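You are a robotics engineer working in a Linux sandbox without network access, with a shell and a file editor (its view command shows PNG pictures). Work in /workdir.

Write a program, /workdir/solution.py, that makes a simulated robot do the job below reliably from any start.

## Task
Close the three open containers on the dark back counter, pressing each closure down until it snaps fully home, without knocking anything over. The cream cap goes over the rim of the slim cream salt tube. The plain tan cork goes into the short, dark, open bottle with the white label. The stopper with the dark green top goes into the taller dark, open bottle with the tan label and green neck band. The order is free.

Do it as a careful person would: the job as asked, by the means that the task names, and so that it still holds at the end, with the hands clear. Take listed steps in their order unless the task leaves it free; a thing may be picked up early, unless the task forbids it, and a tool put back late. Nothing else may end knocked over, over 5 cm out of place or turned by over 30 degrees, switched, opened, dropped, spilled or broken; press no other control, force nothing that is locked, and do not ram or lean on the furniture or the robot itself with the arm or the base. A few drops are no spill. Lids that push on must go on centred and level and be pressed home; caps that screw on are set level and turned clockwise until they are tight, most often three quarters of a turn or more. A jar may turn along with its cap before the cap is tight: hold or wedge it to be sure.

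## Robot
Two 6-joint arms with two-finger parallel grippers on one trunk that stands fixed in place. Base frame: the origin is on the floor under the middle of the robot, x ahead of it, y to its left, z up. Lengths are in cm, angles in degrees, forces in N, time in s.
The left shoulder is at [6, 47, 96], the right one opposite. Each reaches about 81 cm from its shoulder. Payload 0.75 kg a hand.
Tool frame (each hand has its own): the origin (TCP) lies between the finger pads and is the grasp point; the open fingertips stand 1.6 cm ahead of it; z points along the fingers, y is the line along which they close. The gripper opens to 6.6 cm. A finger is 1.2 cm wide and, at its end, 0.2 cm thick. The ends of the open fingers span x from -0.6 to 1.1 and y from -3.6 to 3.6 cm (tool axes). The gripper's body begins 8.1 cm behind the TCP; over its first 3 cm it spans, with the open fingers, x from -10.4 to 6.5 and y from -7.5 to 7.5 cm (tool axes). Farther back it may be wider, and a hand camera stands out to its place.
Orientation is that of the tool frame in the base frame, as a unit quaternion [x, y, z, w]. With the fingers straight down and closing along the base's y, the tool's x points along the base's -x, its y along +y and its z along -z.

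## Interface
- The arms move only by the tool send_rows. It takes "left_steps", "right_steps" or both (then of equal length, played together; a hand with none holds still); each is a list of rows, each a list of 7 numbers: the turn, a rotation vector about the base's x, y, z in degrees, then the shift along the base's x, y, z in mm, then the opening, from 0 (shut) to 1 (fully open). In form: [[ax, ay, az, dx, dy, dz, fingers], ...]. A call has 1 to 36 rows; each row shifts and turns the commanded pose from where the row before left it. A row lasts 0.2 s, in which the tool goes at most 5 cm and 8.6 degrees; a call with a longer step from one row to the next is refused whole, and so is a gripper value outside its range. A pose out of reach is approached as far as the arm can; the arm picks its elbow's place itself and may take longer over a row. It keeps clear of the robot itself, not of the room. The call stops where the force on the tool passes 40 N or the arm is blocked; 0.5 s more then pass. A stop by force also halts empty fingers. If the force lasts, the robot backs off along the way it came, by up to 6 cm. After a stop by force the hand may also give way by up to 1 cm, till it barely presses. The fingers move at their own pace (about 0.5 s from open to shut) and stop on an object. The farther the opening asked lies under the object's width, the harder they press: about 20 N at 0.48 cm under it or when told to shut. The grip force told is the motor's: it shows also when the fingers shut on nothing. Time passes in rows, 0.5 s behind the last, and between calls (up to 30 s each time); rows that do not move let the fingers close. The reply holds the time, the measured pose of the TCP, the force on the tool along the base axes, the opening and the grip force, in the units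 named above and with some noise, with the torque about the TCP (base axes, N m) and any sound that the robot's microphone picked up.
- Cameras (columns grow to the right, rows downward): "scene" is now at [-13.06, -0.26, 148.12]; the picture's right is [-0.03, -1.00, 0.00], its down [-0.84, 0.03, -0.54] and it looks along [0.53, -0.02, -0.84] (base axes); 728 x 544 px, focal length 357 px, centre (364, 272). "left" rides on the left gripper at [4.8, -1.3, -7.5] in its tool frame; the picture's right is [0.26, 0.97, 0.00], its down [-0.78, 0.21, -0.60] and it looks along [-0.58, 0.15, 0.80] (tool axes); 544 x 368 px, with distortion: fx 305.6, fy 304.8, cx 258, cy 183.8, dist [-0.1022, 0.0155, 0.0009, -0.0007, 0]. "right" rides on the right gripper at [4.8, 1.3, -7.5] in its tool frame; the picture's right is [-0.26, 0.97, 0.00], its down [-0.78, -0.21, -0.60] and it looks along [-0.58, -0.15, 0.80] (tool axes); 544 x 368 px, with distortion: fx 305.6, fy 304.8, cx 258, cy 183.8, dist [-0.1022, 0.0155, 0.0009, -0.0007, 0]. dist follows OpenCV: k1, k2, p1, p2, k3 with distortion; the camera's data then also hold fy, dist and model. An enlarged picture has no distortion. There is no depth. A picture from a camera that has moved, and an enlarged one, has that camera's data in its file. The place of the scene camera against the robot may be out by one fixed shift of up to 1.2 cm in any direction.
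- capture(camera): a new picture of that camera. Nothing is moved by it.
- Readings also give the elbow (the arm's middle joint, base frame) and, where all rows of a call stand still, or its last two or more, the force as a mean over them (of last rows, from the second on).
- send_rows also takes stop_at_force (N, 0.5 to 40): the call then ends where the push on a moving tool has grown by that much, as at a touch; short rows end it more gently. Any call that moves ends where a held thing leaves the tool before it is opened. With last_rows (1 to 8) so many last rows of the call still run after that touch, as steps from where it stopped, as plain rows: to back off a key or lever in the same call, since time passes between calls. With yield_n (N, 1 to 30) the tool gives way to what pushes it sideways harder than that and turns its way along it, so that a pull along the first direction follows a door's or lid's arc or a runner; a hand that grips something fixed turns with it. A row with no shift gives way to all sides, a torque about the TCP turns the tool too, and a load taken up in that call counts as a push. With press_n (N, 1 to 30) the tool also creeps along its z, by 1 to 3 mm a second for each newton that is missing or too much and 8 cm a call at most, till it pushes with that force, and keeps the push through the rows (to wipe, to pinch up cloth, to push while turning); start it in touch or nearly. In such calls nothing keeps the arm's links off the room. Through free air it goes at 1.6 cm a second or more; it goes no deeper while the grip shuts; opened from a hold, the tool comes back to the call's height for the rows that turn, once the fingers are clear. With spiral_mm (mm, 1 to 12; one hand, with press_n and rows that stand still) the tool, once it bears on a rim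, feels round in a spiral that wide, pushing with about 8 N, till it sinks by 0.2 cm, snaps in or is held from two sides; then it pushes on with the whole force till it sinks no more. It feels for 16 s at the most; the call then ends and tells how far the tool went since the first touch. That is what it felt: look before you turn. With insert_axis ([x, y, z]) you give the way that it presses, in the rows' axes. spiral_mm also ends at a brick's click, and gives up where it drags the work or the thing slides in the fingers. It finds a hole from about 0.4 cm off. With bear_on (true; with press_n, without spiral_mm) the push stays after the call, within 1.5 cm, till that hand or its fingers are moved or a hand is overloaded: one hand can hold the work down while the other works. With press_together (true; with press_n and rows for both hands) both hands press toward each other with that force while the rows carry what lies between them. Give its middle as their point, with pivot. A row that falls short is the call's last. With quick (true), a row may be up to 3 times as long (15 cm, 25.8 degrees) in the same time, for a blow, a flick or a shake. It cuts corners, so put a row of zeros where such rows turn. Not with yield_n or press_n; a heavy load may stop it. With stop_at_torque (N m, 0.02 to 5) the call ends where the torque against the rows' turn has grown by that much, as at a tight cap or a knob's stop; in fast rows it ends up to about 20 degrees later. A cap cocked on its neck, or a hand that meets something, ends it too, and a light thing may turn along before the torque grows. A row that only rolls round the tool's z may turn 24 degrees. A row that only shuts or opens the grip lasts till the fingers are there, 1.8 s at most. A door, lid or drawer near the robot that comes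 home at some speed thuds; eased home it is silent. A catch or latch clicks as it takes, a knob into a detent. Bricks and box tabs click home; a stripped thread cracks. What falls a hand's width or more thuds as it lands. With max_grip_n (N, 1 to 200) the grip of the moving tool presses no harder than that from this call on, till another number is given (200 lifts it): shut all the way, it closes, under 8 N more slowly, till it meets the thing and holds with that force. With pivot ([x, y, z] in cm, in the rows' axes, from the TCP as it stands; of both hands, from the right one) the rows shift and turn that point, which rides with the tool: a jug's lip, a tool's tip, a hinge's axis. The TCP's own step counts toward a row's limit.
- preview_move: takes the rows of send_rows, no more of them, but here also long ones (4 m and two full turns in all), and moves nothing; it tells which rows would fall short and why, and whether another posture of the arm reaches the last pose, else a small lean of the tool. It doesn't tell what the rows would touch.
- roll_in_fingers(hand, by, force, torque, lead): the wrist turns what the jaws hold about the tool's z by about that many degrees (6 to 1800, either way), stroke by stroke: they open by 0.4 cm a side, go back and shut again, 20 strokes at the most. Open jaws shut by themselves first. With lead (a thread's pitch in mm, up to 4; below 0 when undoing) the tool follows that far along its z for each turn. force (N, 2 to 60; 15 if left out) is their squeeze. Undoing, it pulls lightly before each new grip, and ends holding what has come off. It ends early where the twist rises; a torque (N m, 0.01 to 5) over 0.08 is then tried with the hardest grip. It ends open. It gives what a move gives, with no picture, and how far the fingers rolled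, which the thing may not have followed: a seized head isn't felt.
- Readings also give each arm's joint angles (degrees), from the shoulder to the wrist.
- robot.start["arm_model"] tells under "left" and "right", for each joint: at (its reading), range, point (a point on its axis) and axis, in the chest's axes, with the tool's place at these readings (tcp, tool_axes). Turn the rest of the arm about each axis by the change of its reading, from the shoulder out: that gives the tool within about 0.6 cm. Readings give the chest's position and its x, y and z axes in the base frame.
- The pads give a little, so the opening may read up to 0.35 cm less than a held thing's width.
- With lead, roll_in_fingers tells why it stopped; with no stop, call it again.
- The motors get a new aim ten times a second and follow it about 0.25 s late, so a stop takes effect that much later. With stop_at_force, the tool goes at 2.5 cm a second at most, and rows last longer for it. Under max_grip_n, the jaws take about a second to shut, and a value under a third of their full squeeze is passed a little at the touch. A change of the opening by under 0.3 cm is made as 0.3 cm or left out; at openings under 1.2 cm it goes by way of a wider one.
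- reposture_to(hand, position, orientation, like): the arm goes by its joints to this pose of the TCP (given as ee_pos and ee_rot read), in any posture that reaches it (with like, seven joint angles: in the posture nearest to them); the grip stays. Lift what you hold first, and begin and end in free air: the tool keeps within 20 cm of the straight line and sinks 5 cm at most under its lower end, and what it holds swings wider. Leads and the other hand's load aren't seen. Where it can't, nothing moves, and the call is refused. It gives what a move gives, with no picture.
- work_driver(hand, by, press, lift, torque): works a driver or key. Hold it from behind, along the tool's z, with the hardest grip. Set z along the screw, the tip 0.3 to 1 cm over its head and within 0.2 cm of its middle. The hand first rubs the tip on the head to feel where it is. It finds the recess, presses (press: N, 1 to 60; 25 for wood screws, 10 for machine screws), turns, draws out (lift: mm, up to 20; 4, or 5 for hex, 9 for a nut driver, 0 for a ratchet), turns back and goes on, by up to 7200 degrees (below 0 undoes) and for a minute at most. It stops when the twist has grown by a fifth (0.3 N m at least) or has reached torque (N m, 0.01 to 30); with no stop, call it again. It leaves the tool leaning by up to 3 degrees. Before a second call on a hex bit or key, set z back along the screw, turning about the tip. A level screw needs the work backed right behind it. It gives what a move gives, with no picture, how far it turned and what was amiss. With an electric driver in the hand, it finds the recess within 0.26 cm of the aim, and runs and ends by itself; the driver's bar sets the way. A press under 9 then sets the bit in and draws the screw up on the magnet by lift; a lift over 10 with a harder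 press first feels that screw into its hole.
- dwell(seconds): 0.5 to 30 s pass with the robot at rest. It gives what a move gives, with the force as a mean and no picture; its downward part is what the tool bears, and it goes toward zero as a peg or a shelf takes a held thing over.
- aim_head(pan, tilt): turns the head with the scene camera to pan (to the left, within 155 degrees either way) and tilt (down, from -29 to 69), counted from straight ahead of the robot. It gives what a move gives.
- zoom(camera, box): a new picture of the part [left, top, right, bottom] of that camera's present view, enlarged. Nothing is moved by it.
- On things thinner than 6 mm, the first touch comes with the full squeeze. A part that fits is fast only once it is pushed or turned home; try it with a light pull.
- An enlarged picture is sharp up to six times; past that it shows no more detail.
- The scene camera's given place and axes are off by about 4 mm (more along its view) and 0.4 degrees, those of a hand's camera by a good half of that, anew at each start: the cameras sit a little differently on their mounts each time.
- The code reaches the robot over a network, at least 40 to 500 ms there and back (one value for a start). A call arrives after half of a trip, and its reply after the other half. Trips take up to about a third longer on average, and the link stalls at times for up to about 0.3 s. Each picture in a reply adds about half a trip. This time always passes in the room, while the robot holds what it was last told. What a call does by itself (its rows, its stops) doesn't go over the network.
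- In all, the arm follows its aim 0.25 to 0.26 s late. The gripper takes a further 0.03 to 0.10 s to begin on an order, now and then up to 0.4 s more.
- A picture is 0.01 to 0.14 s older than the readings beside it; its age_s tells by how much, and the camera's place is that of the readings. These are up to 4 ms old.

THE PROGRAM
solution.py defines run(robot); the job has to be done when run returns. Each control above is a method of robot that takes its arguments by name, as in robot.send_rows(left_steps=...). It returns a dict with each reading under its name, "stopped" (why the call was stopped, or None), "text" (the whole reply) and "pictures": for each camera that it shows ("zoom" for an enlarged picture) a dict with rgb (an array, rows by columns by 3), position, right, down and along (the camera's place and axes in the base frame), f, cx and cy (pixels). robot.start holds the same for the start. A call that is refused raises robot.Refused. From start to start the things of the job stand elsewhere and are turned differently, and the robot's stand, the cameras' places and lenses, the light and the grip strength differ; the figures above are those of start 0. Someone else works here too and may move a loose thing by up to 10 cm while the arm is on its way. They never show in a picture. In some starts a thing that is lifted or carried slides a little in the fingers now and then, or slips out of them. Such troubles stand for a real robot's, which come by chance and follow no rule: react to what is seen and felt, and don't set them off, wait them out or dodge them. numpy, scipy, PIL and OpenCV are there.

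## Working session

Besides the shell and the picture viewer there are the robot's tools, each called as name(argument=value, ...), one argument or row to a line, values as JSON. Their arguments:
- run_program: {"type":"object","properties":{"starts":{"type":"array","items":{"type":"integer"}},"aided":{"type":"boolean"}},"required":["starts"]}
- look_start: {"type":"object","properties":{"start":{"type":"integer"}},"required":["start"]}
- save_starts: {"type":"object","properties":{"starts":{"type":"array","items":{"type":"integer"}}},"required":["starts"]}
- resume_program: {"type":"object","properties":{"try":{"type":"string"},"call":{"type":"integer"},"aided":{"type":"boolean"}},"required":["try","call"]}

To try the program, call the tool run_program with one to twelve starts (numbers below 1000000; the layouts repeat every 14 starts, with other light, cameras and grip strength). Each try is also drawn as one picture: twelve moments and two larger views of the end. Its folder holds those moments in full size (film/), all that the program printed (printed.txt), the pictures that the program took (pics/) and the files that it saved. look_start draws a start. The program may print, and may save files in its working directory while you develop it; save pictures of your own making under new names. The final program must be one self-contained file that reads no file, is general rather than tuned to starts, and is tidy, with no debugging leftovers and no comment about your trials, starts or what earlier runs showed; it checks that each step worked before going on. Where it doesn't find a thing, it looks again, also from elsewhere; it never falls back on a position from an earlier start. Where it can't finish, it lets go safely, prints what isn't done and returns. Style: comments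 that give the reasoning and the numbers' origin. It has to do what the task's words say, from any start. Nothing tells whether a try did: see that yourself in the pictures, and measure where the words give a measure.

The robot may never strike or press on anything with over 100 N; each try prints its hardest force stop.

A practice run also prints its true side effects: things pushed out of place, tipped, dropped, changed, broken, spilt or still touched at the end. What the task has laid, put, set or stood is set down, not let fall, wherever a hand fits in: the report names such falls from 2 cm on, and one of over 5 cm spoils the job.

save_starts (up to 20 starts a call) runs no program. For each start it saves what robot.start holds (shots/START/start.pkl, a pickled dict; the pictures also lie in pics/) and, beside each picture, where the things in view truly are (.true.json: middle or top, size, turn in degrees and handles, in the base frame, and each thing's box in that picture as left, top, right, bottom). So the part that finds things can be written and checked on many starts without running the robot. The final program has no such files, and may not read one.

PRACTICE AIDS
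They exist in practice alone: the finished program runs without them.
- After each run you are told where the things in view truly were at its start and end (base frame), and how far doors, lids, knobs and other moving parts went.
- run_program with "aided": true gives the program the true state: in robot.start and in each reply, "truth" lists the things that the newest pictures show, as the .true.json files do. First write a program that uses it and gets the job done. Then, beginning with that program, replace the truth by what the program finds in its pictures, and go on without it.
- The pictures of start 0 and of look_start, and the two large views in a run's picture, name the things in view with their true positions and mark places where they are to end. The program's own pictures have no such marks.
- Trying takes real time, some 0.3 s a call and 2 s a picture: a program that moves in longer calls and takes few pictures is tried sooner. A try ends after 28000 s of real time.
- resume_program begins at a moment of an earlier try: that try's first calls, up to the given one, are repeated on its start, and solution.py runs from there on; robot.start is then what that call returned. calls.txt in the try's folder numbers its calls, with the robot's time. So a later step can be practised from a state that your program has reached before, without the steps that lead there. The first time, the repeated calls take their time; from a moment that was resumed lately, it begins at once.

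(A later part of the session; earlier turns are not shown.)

```bash
cd /workdir/dev; cat p3_arm.py
```

```text
# ------------------------------------------------------------------- robot

class Setback(Exception):
    """A step did not work, so the job has to be looked at afresh."""


class Link:
    """The robot's controls, with refusals as setbacks and an ear for a snap in any reply."""

    def __init__(self, robot):
        self.robot, self.start = robot, robot.start
        self.snapped = False

    def call(self, control, **arguments):
        try:
            reply = getattr(self.robot, control)(**arguments)
        except self.robot.Refused as refusal:
            raise Setback(f"{control} was refused: {refusal}") from None
        self.snapped |= "snap" in reply["text"]
        return reply


def camera_pose(picture):
    axes = np.c_[picture["right"], picture["down"], picture["along"]]
    return Pose(picture["position"], Rotation.from_matrix(axes).as_matrix())


def tool_axes(yaw, tilt):
    """Fingers that close level and lean by tilt from straight down toward the bearing yaw."""
    return about_up(yaw) @ turned([0, -np.radians(tilt), 0]) @ np.diag([-1.0, 1.0, -1.0])


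class Camera:
    """What the head and the hands share: a camera at self.mount on a rig at self.pose."""

    def __init__(self, link, name):
        self.link, self.name = link, name
        self.lens = link.start["pictures"][name]
        self.counter_colour = None

    def look(self, point, radius):
        """An enlarged view that holds a ball of that radius (cm) about the point."""
        x = (self.pose @ self.mount).local(point)
        flat = x[:2] / max(x[2], 1.0)
        k1, k2 = self.lens.get("dist", (0, 0))[:2]
        r2 = min(flat @ flat, 1.5)
        size = np.array(self.lens["rgb"].shape[1::-1], float)
        centre = flat * (1 + k1 * r2 + k2 * r2 * r2) * self.lens["f"]
        centre += self.lens["cx"], self.lens["cy"]
        share = 2 * radius * self.lens["f"] / max(x[2], 1.0) / size[1]
        half = size / 2 * np.clip(share, 1 / 6, 1)  # no more detail past six times
        centre = np.clip(centre, half, size - half)
        box = np.r_[centre - half, centre + half].tolist()
        reply = self.link.call("zoom", camera=self.name, box=box)
        return View(reply["pictures"]["zoom"], self, self.mount)

    def overview(self):
        """A view of the whole work area. Most of its middle is bare, so the median colour
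        there, in the first such view, is the counter's."""
        view = self.look(MIDDLE + 4 * UP, 38)
        if self.counter_colour is None:
            uv = view.project(MIDDLE + lattice(range(-8, 8), range(-15, 15), [0])[:, :, 0])
            self.counter_colour = np.median(
                sample(opponent(np.log(view.rgb)), uv, cv2.BORDER_REPLICATE), (0, 1))
        return view


class Head(Camera):
    def __init__(self, link):
        super().__init__(link, "scene")
        self.mount = Pose([0, 0, 0])
        link.call("aim_head", pan=0, tilt=50)  # at the middle of the work area
        picture = link.call("capture", camera=self.name)["pictures"][self.name]
        self.pose = camera_pose(picture)
        self.first_view = View(picture, self, self.mount)


class Posture:
    """The elbow-up, wrist-down posture of an arm for a tool pose, in closed form."""

    UPPER, FORE, HAND = 30.59, 30.0, 19.97  # link lengths, from the joints in arm_model

    def __init__(self, shoulder, tool):
        wrist = tool.p - self.HAND * tool.z
        span = wrist - shoulder
        reach = norm(span)
        side = unit(np.cross(UP, span))
        cosine = (self.UPPER ** 2 + reach ** 2 - self.FORE ** 2) / (2 * self.UPPER * reach)
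        upper = turned(-side * np.arccos(np.clip(cosine, -1, 1))) @ unit(span)
        elbow = shoulder + self.UPPER * upper
        fore = unit(wrist - elbow)
        hinge = unit(np.cross(fore, tool.z))
        self.tool, self.reach = tool, reach
        # The joints: waist, shoulder, elbow, forearm roll, wrist pitch, wrist spin.
        self.axes = np.array([UP, side, side, fore, hinge, tool.z])
        self.points = np.array([shoulder, shoulder, elbow, wrist, wrist, wrist])

    def levers(self, point):
        """How a point that rides with the hand moves for a radian of each joint."""
        return np.cross(self.axes, point - self.points)

    @property
    def spin(self):
        """The last joint's angle in degrees; its stops are at 175 either way."""
        return np.degrees(np.arctan2(*self.axes[4] @ self.tool.R[:, :2]))

    def strain(self):
        """0 when at ease, 1 just short of a stretched arm, a straight wrist, a joint's stop,
        or the wall, which may run right along the robot's side, 60 cm from its middle."""
        _, _, side, fore, hinge, z = self.axes
        shoulder, elbow = self.points[1:3]
        stoop, roll, pitch = angle(UP, unit(elbow - shoulder)), angle(side, hinge), angle(fore, z)
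        knuckle = elbow + 5.5 * np.cross(UP, side)  # where the upper arm is cranked
        return max(ramp(self.reach, 52, 59), ramp(stoop, 55, 66), ramp(roll, 30, 140),
                   ramp(pitch, 35, 14), ramp(pitch, 105, 122), ramp(abs(self.spin), 110, 165),
                   ramp(-knuckle[1], 53, 56))

    def distance(self, x):
        """From the two long links, taken as rods 9 cm thick."""
        shoulder, elbow, wrist = self.points[1:4]
        return np.minimum(rod_distance(x, shoulder, elbow), rod_distance(x, elbow, wrist)) - 4.5


class Arm(Gripper, Camera):
    """One arm. Its motors read the tool at self.read; the cameras put it at self.pose."""

    OPEN = 6.6
    FRICTION = 15.0  # about the most that the joints add to the force reading
    STILL = (np.zeros(3), np.zeros(3))
    SHOULDER = np.eye(6)[1]
    # How far each joint gives under load (radians per N cm), from its lag against its torque.
    GIVE = np.radians([0, 1 / 320, 1 / 600, 1 / 600, 1 / 600, 0])

    def __init__(self, link, name):
        Camera.__init__(self, link, name)
        self.side = 1 if name == "left" else -1
        self.shoulder = np.add(link.start["arm_model"][name]["point"][1],
                               link.start["chest position"])
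        self.shift_error, self.wrist_error = np.zeros(3), np.zeros(3)
        self.opening = 1.0
        self.drag = self.FRICTION  # the upward force that is read while the hand sinks freely
        self.bumps = []  # poses at which the hand met something that it did not expect
        self.held = self.grip = None  # the thing in the fingers and its pose in the tool frame
        self.take(link.start)
        self.command = self.read
        self.mount = self.read.inv() @ camera_pose(self.lens)

    def take(self, reply):
        """Take in a reply's readings."""
        self.read = Pose(reply[self.name + "_ee_pos"],
                         Rotation.from_quat(reply[self.name + "_ee_rot"]).as_matrix())
        self.gap = reply[self.name + "_finger_gap"]
        self.force = np.array(reply[self.name + "_wrist_force"])
        self.posture = Posture(self.shoulder, self.read)
        self.pose = self.read.moved(self.shift_error, self.wrist_error @ self.posture.axes[3:])
        self.carry()

    def carry(self):
        if self.held:
            self.held.pose = self.pose @ self.grip

    def learn(self):
        """Keep what a fit found. The turn is put down to the three wrist joints, so that it
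        carries over to other postures."""
        self.shift_error, turn = self.read.way_to(self.pose)
        self.wrist_error = np.linalg.solve(self.posture.axes[3:].T, turn)
        if self.held:
            self.grip = self.pose.inv() @ self.held.pose

    def find_fingers(self, view):
        """Correct the camera's mount, which may be 1 cm off, by where it shows the fingers."""
        shifts = cube(1.0, 0.07)
        shift = shifts[scan(Sight(view, self), shifts, 0.06).argmax()]
        fingers = Gripper(self.pose.moved(shift), self.gap)
        sight = Sight(view, fingers)
        refine([sight], {fingers: slack(0.1, 0.2)}, 0.1)
        dbg(1, 'fingers', self.name, self.pose.local(fingers.pose.p), '%.2f' % sight.support())  #D
        if sight.support() > 0.7:
            self.mount = view.mount = fingers.pose.inv() @ view.pose

    def reading_for(self, pose):
        """What is read when the tool truly has this pose."""
        read = pose
        for _ in range(2):
            axes = Posture(self.shoulder, read).axes[3:]
            read = pose.moved(-self.shift_error, -self.wrist_error @ axes)
        return read

    def distance(self, x):
        return np.minimum(super().distance(x), self.posture.distance(x))

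    def send(self, steps):
        """Play (shift in cm, turn in radians) steps, one a row."""
        rows = [np.r_[np.degrees(turn), 10 * shift, self.opening].tolist() for shift, turn in steps]
        reply = self.link.call("send_rows", **{self.name + "_steps": rows})
        self.take(reply)
        for step in steps:
            self.command = self.command.moved(*step)
        trouble = reply["stopped"]
        if trouble and self.gap > 1.2:
            self.bumps.append(self.pose)
        if "short by" in reply["text"] or norm(self.command.p - self.read.p) > 7:
            trouble = trouble or "the arm fell short"
        if trouble:
            self.command = self.read
        if self.held and self.gap < 1.2:  # no closure is that thin anywhere
            trouble, self.held = f"the {self.held.name} slipped out of the fingers", None
        if trouble:
            raise Setback(trouble)

    def set_gap(self, gap):
        self.opening = gap / self.OPEN
        self.send([self.STILL] * 2)

    def move(self, shift, turn, speed):
        """At up to speed cm and 6 degrees a row."""
        count = int(max(norm(shift) / speed, np.degrees(norm(turn)) / 6)) + 1
        steps = [(shift / count, turn / count)] * count + [self.STILL]
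        self.drag = self.FRICTION
        for first in range(0, len(steps), 36):
            self.send(steps[first:first + 36])

    def go(self, pose, speed=2.0):
        """Straight to a true pose. Friction and weight leave the hand up to 2 cm short of it."""
        self.move(*self.command.way_to(self.reading_for(pose)), speed)

    def go_on(self, pose):
        """Farther in the direction of the last move, so that the command keeps its lead."""
        self.move(*self.pose.way_to(pose), 0.5)

    def turn_joints(self, change):
        posture = Posture(self.shoulder, self.command)
        step = change @ posture.levers(self.command.p) / 2, change @ posture.axes / 2
        self.send([step, step, self.STILL])

    def dip(self, point, drop, turns=0):
        """Lower a point of the tool frame by the shoulder, adding these turns of the joints.

        Straight moves wobble, as each joint sticks and slips in its turn. So only the shoulder
        lowers the hand, while friction keeps the other joints nearly as they were aimed.
        """
        lever = self.posture.levers(self.pose.world(point))[1]
        self.turn_joints(turns - self.SHOULDER * drop / lever[2])

    def above(self, pose, height):
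        """The pose from which the shoulder alone brings the tool that far down into this one."""
        posture = Posture(self.shoulder, pose)
        lever = posture.levers(pose.p)[1]
        return pose.moved(height * lever / lever[2], height * posture.axes[1] / lever[2])

    def steering(self, spot, goal):
        """How far a spot of the hand would miss the goal on its arc about the shoulder, and
        the turns that mend it. They go to the waist and the wrist, whose dead bands of about
        0.3 degrees are the smallest."""
        levers = self.posture.levers(spot)
        landing = np.eye(3)[:, :2] - np.outer(UP, levers[1, :2] / levers[1, 2])
        miss = (goal - spot) @ landing
        use = np.array([1, 0, 0, 0.5, 1, 0])
        turns = use * (miss @ np.linalg.pinv(use[:, None] * levers @ landing))
        turns *= max(1, 0.08 / max(norm(miss), 0.01))  # the arm ignores steps under 0.8 mm
        return norm(miss), turns / max(1, norm(turns) / np.radians(2))

    def lower(self, point, goal, near, hover):
        """Bring a point of the tool frame down toward the goal, till it is under hover cm above
        it and aimed at it within near cm. Gives False if it touches down a little early."""
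        for _ in range(50):
            spot, force = self.pose.world(point), self.force[2]
            height = spot[2] - goal[2]
            miss, turns = self.steering(spot, goal)
            dbg(2, 'lower miss%.2f' % miss, spot - goal, self.force)  #D
            if force > self.drag + 8:  # twice the reading's scatter
                dbg(0, 'BLOCKED %.1f' % height)  #D
                if height > 0.9:
                    self.bumps.append(self.pose)
                    self.dip(point, -2.0)
                    raise Setback(f"the {self.name} hand met something on its way down")
                self.drag = min(self.drag + 3, self.FRICTION)  # in case it was friction after all
                return False
            if height < 0.06 or (height < hover and miss < near):
                break
            on_course = height > hover + 3 * max(0, miss - 0.15)
            drop = np.clip(0.4 * (height - hover), 0.15, 0.6) * on_course
            self.dip(point, drop, turns * (miss > near / 2))
            if self.pose.world(point)[2] < spot[2] - 0.1:
                self.drag = np.clip(max(force, self.force[2]), 3, self.FRICTION)
        return True

    def drop_in(self, point, goal):
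        """From a hover, go down in one quick step, which leaves the hand least time to stray.
        Tells whether the point sank past the goal; if not, it is raised clear again."""
        def height():
            return self.pose.world(point)[2] - goal[2]

        for _ in range(6):
            if not self.lower(point, goal, 0.04, 0.35):
                break
            self.dip(point, 0.6 + max(0, min(height(), 0.35)))  # on a rim, 0.6 cm gives about 5 N
            if -0.3 < height() < 0.12:
                self.dip(point, 0.3)
            dbg(2, 'drop', self.pose.world(point) - goal, self.force)  #D
            if height() < 0.12:  # or else the step only took up the shoulder's dead band
                break
        if height() < -0.3:
            return True
        clear = max(height(), 0) + 0.3
        self.dip(point, -1.8)
        for _ in range(12):
            if height() < clear:
                self.dip(point, -0.4)
        self.dip(point, 1.0)  # half of the dead band
        return False

    def press(self, point, travel, limit):
        """Push a point of the tool frame straight down, 3 N harder at each step, until a
        snap is heard, it has gone travel cm or the force has passed limit N. Then ease off."""
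        start = self.pose.world(point)
        lead = self.read.way_to(self.command)
        for _ in range(24):
            spot = self.pose.world(point)
            if self.link.snapped or start[2] - spot[2] > travel or self.force[2] > limit:
                break
            # A container tilts along with the least sideways drift, so that is steered out.
            drift, turns = self.steering(spot, np.r_[start[:2], spot[2]])
            push = -3 * self.posture.levers(spot)[:, 2] * self.GIVE
            self.turn_joints(push * (drift < 0.25) + turns * (drift > 0.05))
            dbg(2, 'press', self.pose.world(point) - start, self.force, self.gap, self.link.snapped)  #D
        drift = (self.pose.world(point) - start) * [1, 1, 0]
        shift, turn = self.command.way_to(self.read.moved(*lead).moved(-drift))
        self.send([(shift / 4, turn / 4)] * 4)
        dbg(2, 'eased', self.pose.world(point) - start, self.force)  #D
```

```bash
cd /workdir/dev; cat p4_scene.py p5_plan.py
```

```text
# --------------------------------------------------------------- the scene

PAIRS = {"cork": "short", "stopper": "tall", "cap": "tube"}
LYING = {"cork": (90, 78), "stopper": (90, 70), "cap": (90,)}  # leans that their profiles allow
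HOME = 1.6  # how far a closure's foot lies under the rim when it is home
STARTED = 0.25  # and how far at least when it is past the rim, allowing for the fit's error
# Match scores: a thing in clear view gives 0.45 to 0.9, the bare counter 0.1.
SEEN = 0.25  # enough where the thing is expected
FOUND = 0.4  # enough as the best of a search over the whole counter


def standing(name):
    return [Pose(UP * COUNTER_Z)]


def resting(name):
    """The ways a thing can rest on the counter over the origin. A closure may have fallen
    on its head or its side, with its peg up or down; that is tried every 30 degrees."""
    if name not in PAIRS:
        return standing(name)
    ways = [(0, 0), (0, 180), *itertools.product(range(0, 360, 30), LYING[name])]
    poses = [Pose([0, 0, 0], about_up(yaw) @ turned([0, np.radians(lean), 0]))
             for yaw, lean in ways]
    return [pose.moved(Thing(name, pose).way_onto(UP * COUNTER_Z)) for pose in poses]


def play(thing):
    """How a thing that rests on the counter can be off."""
    return slack([1, 1, 0.05], [3, 3, 20]) if 45 < thing.lean < 135 else slack([1, 1, 0], 0)


class Scene:
    """Where the things are. The head camera sets the frame; the hands are fitted into it."""

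    def __init__(self, link):
        self.head = Head(link)
        self.arms = [Arm(link, "left"), Arm(link, "right")]
        self.cameras = [self.head] + self.arms
        self.things = {}
        self.clutter = KDTree(np.zeros((0, 3)))
        self.cooler = np.array([200.0, 0, 0])  # out of the way until it has been found
        self.spots = {}  # where each closure first stood: bare counter, fit to put one down on
        self.mishaps = []  # tool poses at which a step failed

    def missing(self):
        return [name for name in SHAPES if name not in self.things]

    def depth(self, name):
        """How far a closure's foot lies under its container's rim; -inf if it is elsewhere."""
        closure, container = self.things.get(name), self.things.get(PAIRS.get(name))
        if closure and container and norm(closure.pose.p - container.top) < 2.5:
            return container.top[2] - closure.pose.p[2]
        return -np.inf

    def sight(self, view, thing):
        others = [t for t in self.things.values() if t.name != thing.name]
        return Sight(view, thing, others + self.arms)

    def sights(self, view):
        """Of the things that are not held and show well enough."""
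        held = [arm.held for arm in self.arms]
        sights = [self.sight(view, t) for t in self.things.values() if t not in held]
        return [s for s in sights if s.share > 0.3]

    def score(self, view, thing):
        """How well the view shows the thing just where it is supposed, clear of the others."""
        sight = self.sight(view, thing)
        beyond, left, _ = thing.middle - self.cooler
        room = min([max(-beyond, left)] + [b.distance(thing.middle) for b in sight.blockers])
        if sight.share < 0.3 or room < 0.5:
            return 0.0
        return Match([sight], 0).score * sight.share ** 0.3

    def fit(self, view, thing, reach, loose):
        """Move the thing to where the view shows it, if that is within reach."""
        match = Match([self.sight(view, thing)], reach)
        if match.score > 0.6 * SEEN:
            follow([match], {thing: loose})
            refine([self.sight(view, thing)], {thing: loose})

    def candidates(self, view, name, poses):
        """The likeliest places on the counter for a thing in one of these poses, best first."""
        grain = max(0.22, 0.12 * SHAPES[name].radius)
        # A thing's looks change with its place, so each 14 cm tile has its own template.
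        steps, found = np.arange(-7.2, 7.2, grain), []
        shifts = lattice(steps, steps, [0]).reshape(-1, 3)
        for tile in lattice((27, 41, 55), range(-35, 36, 14), [0]).reshape(-1, 3):
            for pose in poses:
                sight = Sight(view, Thing(name, pose.moved(tile)))
                if sight.share > 0.5:
                    scores = scan(sight, shifts, grain)
                    for _ in range(3):
                        best = shifts[scores.argmax()]
                        found.append((scores.max(), Thing(name, sight.body.pose.moved(best))))
                        scores[norm(shifts - best) < 6 * grain] = 0
        apart = []
        for _, thing in sorted(found, key=lambda f: -f[0]):
            if len(apart) < 12 and all(norm(thing.middle - t.middle) > 6 * grain for t in apart):
                apart.append(thing)
        return sorted(apart, key=lambda thing: -self.score(view, thing))

    def inspect(self, camera, guess, poses=()):
        """Fit a thing in a close view, as guessed and in these poses at that place. Keeps
        the best fit, and tells whether it was good enough for that."""
        view = camera.look(guess.middle, 0.55 * guess.shape.height + 2)
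        place = guess.middle * [1, 1, 0]
        things = [Thing(guess.name, p) for p in [guess.pose] + [p.moved(place) for p in poses]]
        for thing in things:
            self.fit(view, thing, 1, play(thing))
        scores = [self.score(view, thing) for thing in things]
        best = things[np.argmax(scores)]
        dbg(1, 'inspect', guess.name, camera.name, '%.2f' % max(scores), np.array(scores) if len(poses) > 1 else '', best.middle, '%.0f' % best.lean, true(guess.name)); len(poses) > 1 and shot('insp', view, [self.sight(view, best)])  #D
        if max(scores) > FOUND:
            self.things[guess.name] = best
            if guess.name in PAIRS:
                self.spots.setdefault(guess.name, place + UP * COUNTER_Z)
        return max(scores) > FOUND

    def find(self, name, views, ways=resting):
        """Search these views for a thing on the counter. Tells whether it was found."""
        return any(self.inspect(view.rig, guess, ways(name))
                   for view in views for guess in self.candidates(view, name, ways(name))[:3])

    def find_on_container(self, name):
        """Tells whether a closure is seen on its container."""
        container = self.things.get(PAIRS.get(name))
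        if not container:
            return False
        closure = Thing(name, Pose(container.top - UP * HOME))
        view = self.head.look(closure.top, 4)
        sight = Sight(view, closure, self.arms, above=0 if name == "cap" else HOME)
        follow([Match([sight], 1.5)], {closure: slack([0.06, 0.06, 1], 0)})
        refine([sight], {closure: slack([0.02, 0.02, 1], 0.5)})
        dbg(1, 'on', name, '%.2f %.2f' % (Match([sight], 0).score, sight.support()), container.top - closure.pose.p, true(name, PAIRS[name])); shot('on', view, [sight])  #D
        # The bare tube is half a likeness of its cap, but bears out only a third of its outline.
        if Match([sight], 0).score < FOUND or sight.support() < 0.6:
            return False
        self.things[name] = closure
        return self.depth(name) > -0.6

    def update(self, views):
        """Look for each thing where it may be expected, and else search these views."""
        held = [arm.held.name for arm in self.arms if arm.held]
        for name in SHAPES:
            if name in held:
                continue
            old = self.things.pop(name, None)
            at_rest = old and old.lowest()[2] < COUNTER_Z + 0.5
            if not (at_rest and self.inspect(self.head, old) or self.find_on_container(name)
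                    or self.find(name, views)):
                self.things.pop(name, None)

    def doubted(self, arm, views):
        """Refit the hand. Gives the things that the head or the hand should see but doesn't."""
        seen = self.align(arm, views[1], 1.5, slack(0.4, 1.5))
        verdicts = {s.body: s.body in seen for s in self.sights(views[1]) if s.share > 0.7}
        for sight in self.sights(views[0]):
            world = sight.outline()[0]
            # The arms' solids are rough, so what shows within 2 cm of them may be hidden.
            clear = np.all([in_sight(world, self.head.pose.p, a.distance, 2) for a in self.arms], 0)
            if Match([sight], 0.3).score > SEEN:
                verdicts[sight.body] = True
            elif sight.share * clear.mean() > 0.5:
                verdicts[sight.body] = False
        return [t for t, there in verdicts.items() if not there and self.depth(t.name) < -1]

    def watch(self, arm, wanted):
        """Tells whether all is still where it was; what has been moved is found again."""
        views = [self.head.overview(), arm.overview()]
        calm = True
        for old in self.doubted(arm, views):
            dbg(1, 'doubt', old.name); [shot('doubt' + v.rig.name, v, self.sights(v)) for v in views]  #D
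            riders = [self.things[name] for name in PAIRS
                      if PAIRS[name] == old.name and self.depth(name) > STARTED]
            if self.find(old.name, views):
                shift = self.things[old.name].middle - old.middle
                for rider in riders:
                    rider.pose = rider.pose.moved(shift)
                calm &= norm(shift) < 0.7
            elif old.name in PAIRS and old is not wanted:  # too low to be in the way
                del self.things[old.name]
            else:
                raise Setback(f"the {old.name} is no longer where it was")
        return calm

    def align(self, arm, view, reach, loose):
        """Fit the hand to the things that its camera shows within reach. Gives those things."""
        matches = [Match([sight], reach) for sight in self.sights(view)]
        dbg(1, 'align', arm.name, ['%s %.2f' % (m.sights[0].body.name, m.score) for m in matches if m.sights])  #D
        matches = [m for m in matches if m.score > SEEN]
        seen = [m.sights[0].body for m in matches]
        follow(matches, {arm: loose})
        refine([self.sight(view, thing) for thing in seen], {arm: loose})
        arm.carry()
        arm.learn()
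        dbg(2, arm.shift_error, np.degrees(arm.wrist_error))  #D
        return seen

    def calibrate(self, views):
        """Fit the cameras, which sit differently on their mounts each time, to the things."""
        for arm, view in zip(self.arms, views[1:]):
            arm.find_fingers(view)
            # 6 degrees of error show as 4 cm from up here, and the head adds its 1.2 cm.
            rough = Match(self.sights(view), 5.5, rolls=(-6, -3, 0, 3, 6), sizes=(0.97, 1, 1.03))
            follow([rough], {arm: slack(0.7, 4)})
            self.align(arm, view, 1.5, slack(0.7, 4))
        loose = {self.head: slack([0, 0, 0.8], [0.4, 0.4, 0])}
        loose.update({arm: slack(0.7, 2) for arm in self.arms})
        loose.update({t: play(t) for t in self.things.values()})
        refine([sight for view in views for sight in self.sights(view)], loose, 0.4)
        for arm in self.arms:
            arm.learn()
            dbg(1, 'calibrated', arm.name, arm.shift_error, np.degrees(arm.wrist_error))  #D

    def find_cooler(self):
        """Its handle is within the hand's sweep when a bottle stands at that end of the counter.
        The door's frame is the only large ring that is darker than what lies on both sides."""
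        places = lattice(np.arange(35, 65, 0.4), np.arange(-46, -10, 0.4), [0]).reshape(-1, 1, 3)
        contrast = 0
        # The right arm hides one part of it at the start, and another when it is parked.
        for view in self.head.first_view, self.head.look(MIDDLE, 100):
            inner, frame, outer = (
                sample(np.log(view.tone[..., 0]), view.project(places + cooler_frame(out)))
                for out in (-3, 0, 3))
            contrast = np.maximum(contrast, ramp(np.minimum(inner, outer) - frame, 0, 0.4))
        scores = contrast.mean(1)
        dbg(0, 'cooler', places[scores.argmax(), 0], '%.2f %.2f' % (scores.max(), scores[norm(places - places[scores.argmax()])[:, 0] > 3].max()), true('cap'))  #D
        self.cooler = places[scores.argmax(), 0]

    def map_clutter(self, view):
        """Find where other things may stand. The counter is smooth and of one colour, so over
        each spot, nothing rises past the height at which the head sees bare counter again."""
        colour = opponent(np.log(cv2.GaussianBlur(view.rgb, (0, 0), 1.2)))
        rough = cv2.GaussianBlur(norm(colour - cv2.GaussianBlur(colour, (0, 0), 3)), (0, 0), 4)
        bare = (rough < 0.028) & (abs(colour - view.rig.counter_colour) < (0.75, 0.18, 0.12)).all(2)
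        known = np.zeros(bare.shape, np.uint8)
        for thing in self.things.values():
            outline = cv2.convexHull(np.int32(Sight(view, thing).outline()[1]))
            if outline is not None:
                cv2.fillConvexPoly(known, outline, 1)
        known = cv2.dilate(known, np.ones((23, 23)))  # as far as the blurs spread an edge
        spots = lattice(range(20, 72, 2), range(-48, 49, 2), [COUNTER_Z]).reshape(-1, 1, 3)
        cells = spots + UP * np.arange(0, 40, 2)[:, None]
        bare, known = (sample(np.float32(m), view.project(cells), cv2.BORDER_REPLICATE) > 0.5
                       for m in (bare, known))
        strange = np.logical_and.accumulate(~bare, 1) & ~known
        filled = np.logical_or.accumulate(strange[:, ::-1], 1)[:, ::-1]
        for thing in self.things.values():
            filled &= norm((spots - thing.middle)[..., :2]) > thing.shape.radius + 3
        # Specks under 4 cm are the counter's mottle; what is hidden up to 8 cm stands farther back.
        filled &= filled[:, 2:3] & strange[:, :4].any(1, keepdims=True)
        self.clutter = KDTree(cells[filled])
# ---------------------------------------------------------------- planning

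BARRED = 100.0  # the cost of a pose that cannot be taken
TURNING = 1 / 300  # and of a degree of spin in the wrist
STAND_OFF = 6.0  # routes end this far above their goal; the hand may sag by 2 cm of it
HIGH = 104.0  # a TCP this high carries a closure over every bottle
BEARINGS = range(-180, 180, 12)
# The hand leans at most this far either way, with 2.5 cm between its body and the counter.
LEAN_BACK, LEAN_FORTH = -34, 44
# How far under its top a closure is pinched: as low as leaves the fingers clear of the
# bottle's rim or of the counter, so that it can slide a little and still be held.
PINCH = {"cork": 0.8, "stopper": 0.9, "cap": 0.95}
PUSHER = np.array([0.7, 0, 1.6])  # the lowest corner of the shut fingertips on a leaning hand


def grasp_pose(closure, axes):
    """The fingers' ends reach just past the point that they pinch, and a little farther round
    a lying closure, which could else be squeezed out."""
    point = closure.at_height(closure.shape.height - PINCH[closure.name])
    past = 0.55 if 45 < closure.lean < 135 else 0.25
    return Pose(point + past * axes[:, 2] - axes @ Gripper.TIP, axes)


def push_pose(closure, axes):
    return Pose(closure.top - axes @ PUSHER, axes)


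def upright_pose(grip, axes, foot):
    """The tool pose, near these axes, that stands the held closure upright on the point foot."""
    axes = turned(swing(axes @ grip.z, UP)) @ axes
    return Pose(foot - axes @ grip.p, axes)


def stand_off(pose):
    """Up, and back along the fingers, which keeps the goal in the hand camera's picture."""
    return pose.moved(STAND_OFF * (UP + pose.z * [1, 1, 0] / min(pose.z[2], -0.6)))


def upright_tilt(grip):
    """The tilt of the hand at which a closure in this grip is upright."""
    return np.degrees(np.arctan2(-grip.z[0], -grip.z[2]))


def resting_tilt(grip):
    """The tilt at which to put down a closure in this grip, after a cost. It should stand,
    or else lie flat; from halfway between it would tumble."""
    tilts = np.arange(LEAN_BACK, LEAN_FORTH + 1)
    leans = abs((tilts - upright_tilt(grip) + 180) % 360 - 180)
    return min(zip(np.minimum(leans, 15 + abs(leans - 85)) / 3, tilts))


def wide_gap(closure):
    return 2 * closure.shape.radius + 2.4


def repeats(pose, earlier):
    """How many of the earlier poses this one resembles."""
    return sum(ramp(np.degrees(norm(pose.way_to(other)[1])), 50, 15)
               for other in earlier if norm(other.p - pose.p) < 10)


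def cheapest(options):
    return min(options, key=lambda option: option[0], default=(BARRED, None))


class Planner:
    """Weighs poses and routes of one arm, at work on the named closure, against the scene as
    it was last seen. The methods named best_ give a cost and a tool pose."""

    def __init__(self, scene, arm, name=None):
        self.scene, self.arm = scene, arm
        self.other, = (a for a in scene.arms if a is not arm)
        self.closure, self.container = scene.things.get(name), scene.things.get(PAIRS.get(name))
        self.others = [t for t in scene.things.values() if t not in (self.closure, arm.held)]
        self.solid = np.vstack([t.skin() for t in self.others] + [scene.cooler + COOLER])
        self.gap = wide_gap(self.closure) if self.closure else arm.gap

    def posture(self, pose):
        return Posture(self.arm.shoulder, pose)

    def risk(self, pose, room=3.0):
        """Grows as the arm is strained, or has less than that much room (cm) about it."""
        posture, corners = self.posture(pose), pose.world(Gripper.CORNERS)
        strain = posture.strain()
        if strain >= 1:
            return BARRED
        free = min(Gripper(pose, self.gap).distance(self.solid).min(),
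                   posture.distance(self.solid).min(), self.other.distance(corners).min() - 2,
                   corners[1:, 2].min() - COUNTER_Z)
        if self.arm.held and room > 3:
            free = min(free, norm(self.solid - pose.world(self.arm.grip.p)).min() - 1.5)
        # The clutter's hull is a generous guess, so it bars only a pose that is deep in it.
        crowding = ramp(self.scene.clutter.query(corners, distance_upper_bound=8)[0], 8, 0) ** 2
        return (strain ** 2 + 6 * ramp(free, room, 0.5) ** 2 + 4 * crowding.max() ** 2
                + 5 * crowding.mean() + 5 * repeats(pose, self.arm.bumps)
                + BARRED * (free < 0.5 or crowding.mean() > 0.5))

    def blindness(self, pose, thing, point):
        """The shares of a ring round the point that the hand's and the head's camera miss."""
        angles = np.radians(range(0, 360, 45))
        ring = point + 1.5 * np.c_[np.cos(angles), np.sin(angles), 0 * angles]
        others = [t for t in self.others if t is not thing and t.distance(ring).min() < 15]
        hand = [Gripper(pose, 2 * self.closure.shape.radius), self.posture(pose)]
        shares = []
        for eye, bodies in ((pose @ self.arm.mount).p, others), (self.scene.head.pose.p, hand + others):
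            seen = ring
            for body in bodies:
                seen = seen[in_sight(seen, eye, body.distance, 0.2)]
            shares.append(1 - len(seen) / len(ring))
        return shares

    def stand_cost(self, pose):
        """Glare, shade and friction depend on the bearing, so one that has failed is shunned."""
        return max(self.risk(pose), self.risk(stand_off(pose))) + repeats(pose, self.scene.mishaps)

    def pick_cost(self, pose):
        cost = self.stand_cost(pose)
        if cost < BARRED:
            cost += 2 * self.blindness(pose, self.closure, self.closure.middle)[0]
        return cost + self.turning(pose)

    def place_cost(self, pose):
        cost, mouth = self.stand_cost(pose), self.container.top
        if cost < BARRED:
            hand, head = self.blindness(pose, self.container, mouth)
            # Two views from alike directions tell little about the distance along them.
            rays = unit([(pose @ self.arm.mount).p, self.scene.head.pose.p] - mouth)
            cost += 2 * hand ** 2 + 2 * head ** 2 + 0.7 * ramp(angle(*rays), 45, 10)
        return cost

    def turning(self, pose):
        return TURNING * abs(self.posture(pose).spin - self.arm.posture.spin)

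    def grasps(self):
        """Grips across the closure's axis, each with the tool poses that give it."""
        axis = self.closure.pose.z
        along = heading(axis)
        for tilt in (10, 20, 30, 40) if axis[2] > 0.7 else np.linspace(LEAN_BACK, LEAN_FORTH, 9):
            for yaws in [BEARINGS] if abs(axis[2]) > 0.7 else [[along], [along + 180]]:
                poses = [grasp_pose(self.closure, tool_axes(yaw, tilt)) for yaw in yaws]
                yield poses[0].inv() @ self.closure.pose, poses

    def places(self, grip):
        """Costs and tool poses for putting a closure in this grip on its container. A tilt of
        about 22 degrees shows the hand's camera most of the mouth, and one over 60 none of it."""
        tilt, mouth = upright_tilt(grip), self.container.top
        poses = [upright_pose(grip, tool_axes(yaw, tilt), mouth) for yaw in BEARINGS]
        cost = min(((tilt - 22) / 25) ** 2, abs(tilt) / 15)
        return [(cost + self.place_cost(pose), pose) for pose in poses if -92 < tilt < 62]

    def best_pick(self):
        """For taking the closure so that it can go straight on to its container."""
        options = []
        for grip, poses in self.grasps():
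            places = [(cost, self.posture(pose).spin) for cost, pose in self.places(grip)]
            for pose in poses if places else ():
                spin = self.posture(pose).spin
                then = min(cost + TURNING * abs(spin - there) for cost, there in places)
                options.append((self.pick_cost(pose) + then, pose))
        return cheapest(options)

    def best_place(self):
        return cheapest((cost + self.turning(pose), pose)
                        for cost, pose in self.places(self.arm.grip))

    def best_recovery(self):
        """For taking a closure that lies badly so that it can be put down better."""
        return cheapest((self.pick_cost(pose) + resting_tilt(grip)[0], pose)
                        for grip, poses in self.grasps() for pose in poses)

    def retake_cost(self, closure):
        """Of a closure that has been put down. If it lies, only a hand that leans fully over
        its top can stand it up."""
        cost = 5 * ramp(norm(self.solid - closure.middle).min(), 9, 2) ** 2
        if closure.lean > 45:
            along = heading(closure.pose.z)
            grasps = tool_axes(along, LEAN_BACK), tool_axes(along + 180, LEAN_FORTH)
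            cost += min(20, *(self.stand_cost(grasp_pose(closure, axes)) for axes in grasps))
        return cost

    def best_rest(self):
        """For putting the held closure down on the counter, with room to take it again."""
        name, grip, options = self.closure.name, self.arm.grip, []
        for spot, yaw in itertools.product(self.scene.spots.values(), BEARINGS):
            pose = Pose([0, 0, 0], tool_axes(yaw, resting_tilt(grip)[1]))
            pose.p = Thing(name, pose @ grip).way_onto(spot)
            options.append((self.stand_cost(pose) + self.turning(pose)
                            + self.retake_cost(Thing(name, pose @ grip)), pose))
        return cheapest(options)

    def best_push(self):
        """For pressing on a closure with the fingertips, as steeply as may be."""
        poses = [push_pose(self.closure, tool_axes(yaw, tilt))
                 for tilt in (8, 20, 35) for yaw in BEARINGS]
        return cheapest((self.pick_cost(p) + 3 * (1 + p.z[2]), p) for p in poses)

    def leg_cost(self, start, end):
        """The mean risk, taken every 3 cm, times the length in metres."""
        shift, turn = start.way_to(end)
        length = norm(shift) + 10 * norm(turn)  # the hand's corners lie 10 cm off its axis
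        count = int(length / 3) + 1
        total = 0.0
        for share in (np.arange(count) + 1) / count:
            total += 0.2 + self.risk(start.moved(share * shift, share * turn), 5)
            if total > BARRED:
                return BARRED * min(length, 1)
        return total / count * length / 100

    def crossing(self, a, b):
        """The poses from a to b; the long way round if the short one meets the wrist's stop."""
        short = a.toward(b, 0.5)
        long = short.moved(0, np.pi * UP)
        spin = (self.posture(a).spin + self.posture(b).spin) / 2
        if abs(self.posture(short).spin - spin) < abs(self.posture(long).spin - spin):
            return [a, b]
        return [a, long, b]

    def route(self, goal, floor=0):
        """The cost and the poses of the best way up, across (above floor if possible) and
        down. Far out, the arm reaches high only if it also draws back."""
        start, ends = self.arm.pose, []
        for end in (start, goal):
            back = unit((self.arm.shoulder - end.p) * [1, 1, 0])
            tops = [end.moved(rise * UP) for rise in range(5, 31, 5)]
            tops += [end.moved(rise * (UP + 0.4 * back)) for rise in range(10, 31, 5)]
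            ends.append([(self.leg_cost(end, top) + 0.03 * max(0, floor - top.p[2]), top)
                         for top in [end] + [top for top in tops if top.p[2] < HIGH + 8]])
        best = np.inf, None
        for (up, a), (down, b) in sorted(itertools.product(*ends), key=lambda e: e[0][0] + e[1][0]):
            if up + down < best[0]:
                poses = self.crossing(a, b)
                cost = up + down + sum(self.leg_cost(*leg) for leg in itertools.pairwise(poses))
                best = cheapest([best, (cost, [start, *poses, goal])])
        dbg(1, 'route %.1f' % (100 * best[0]), *[p.p.round(0) for p in best[1]])  #D
        return best
```

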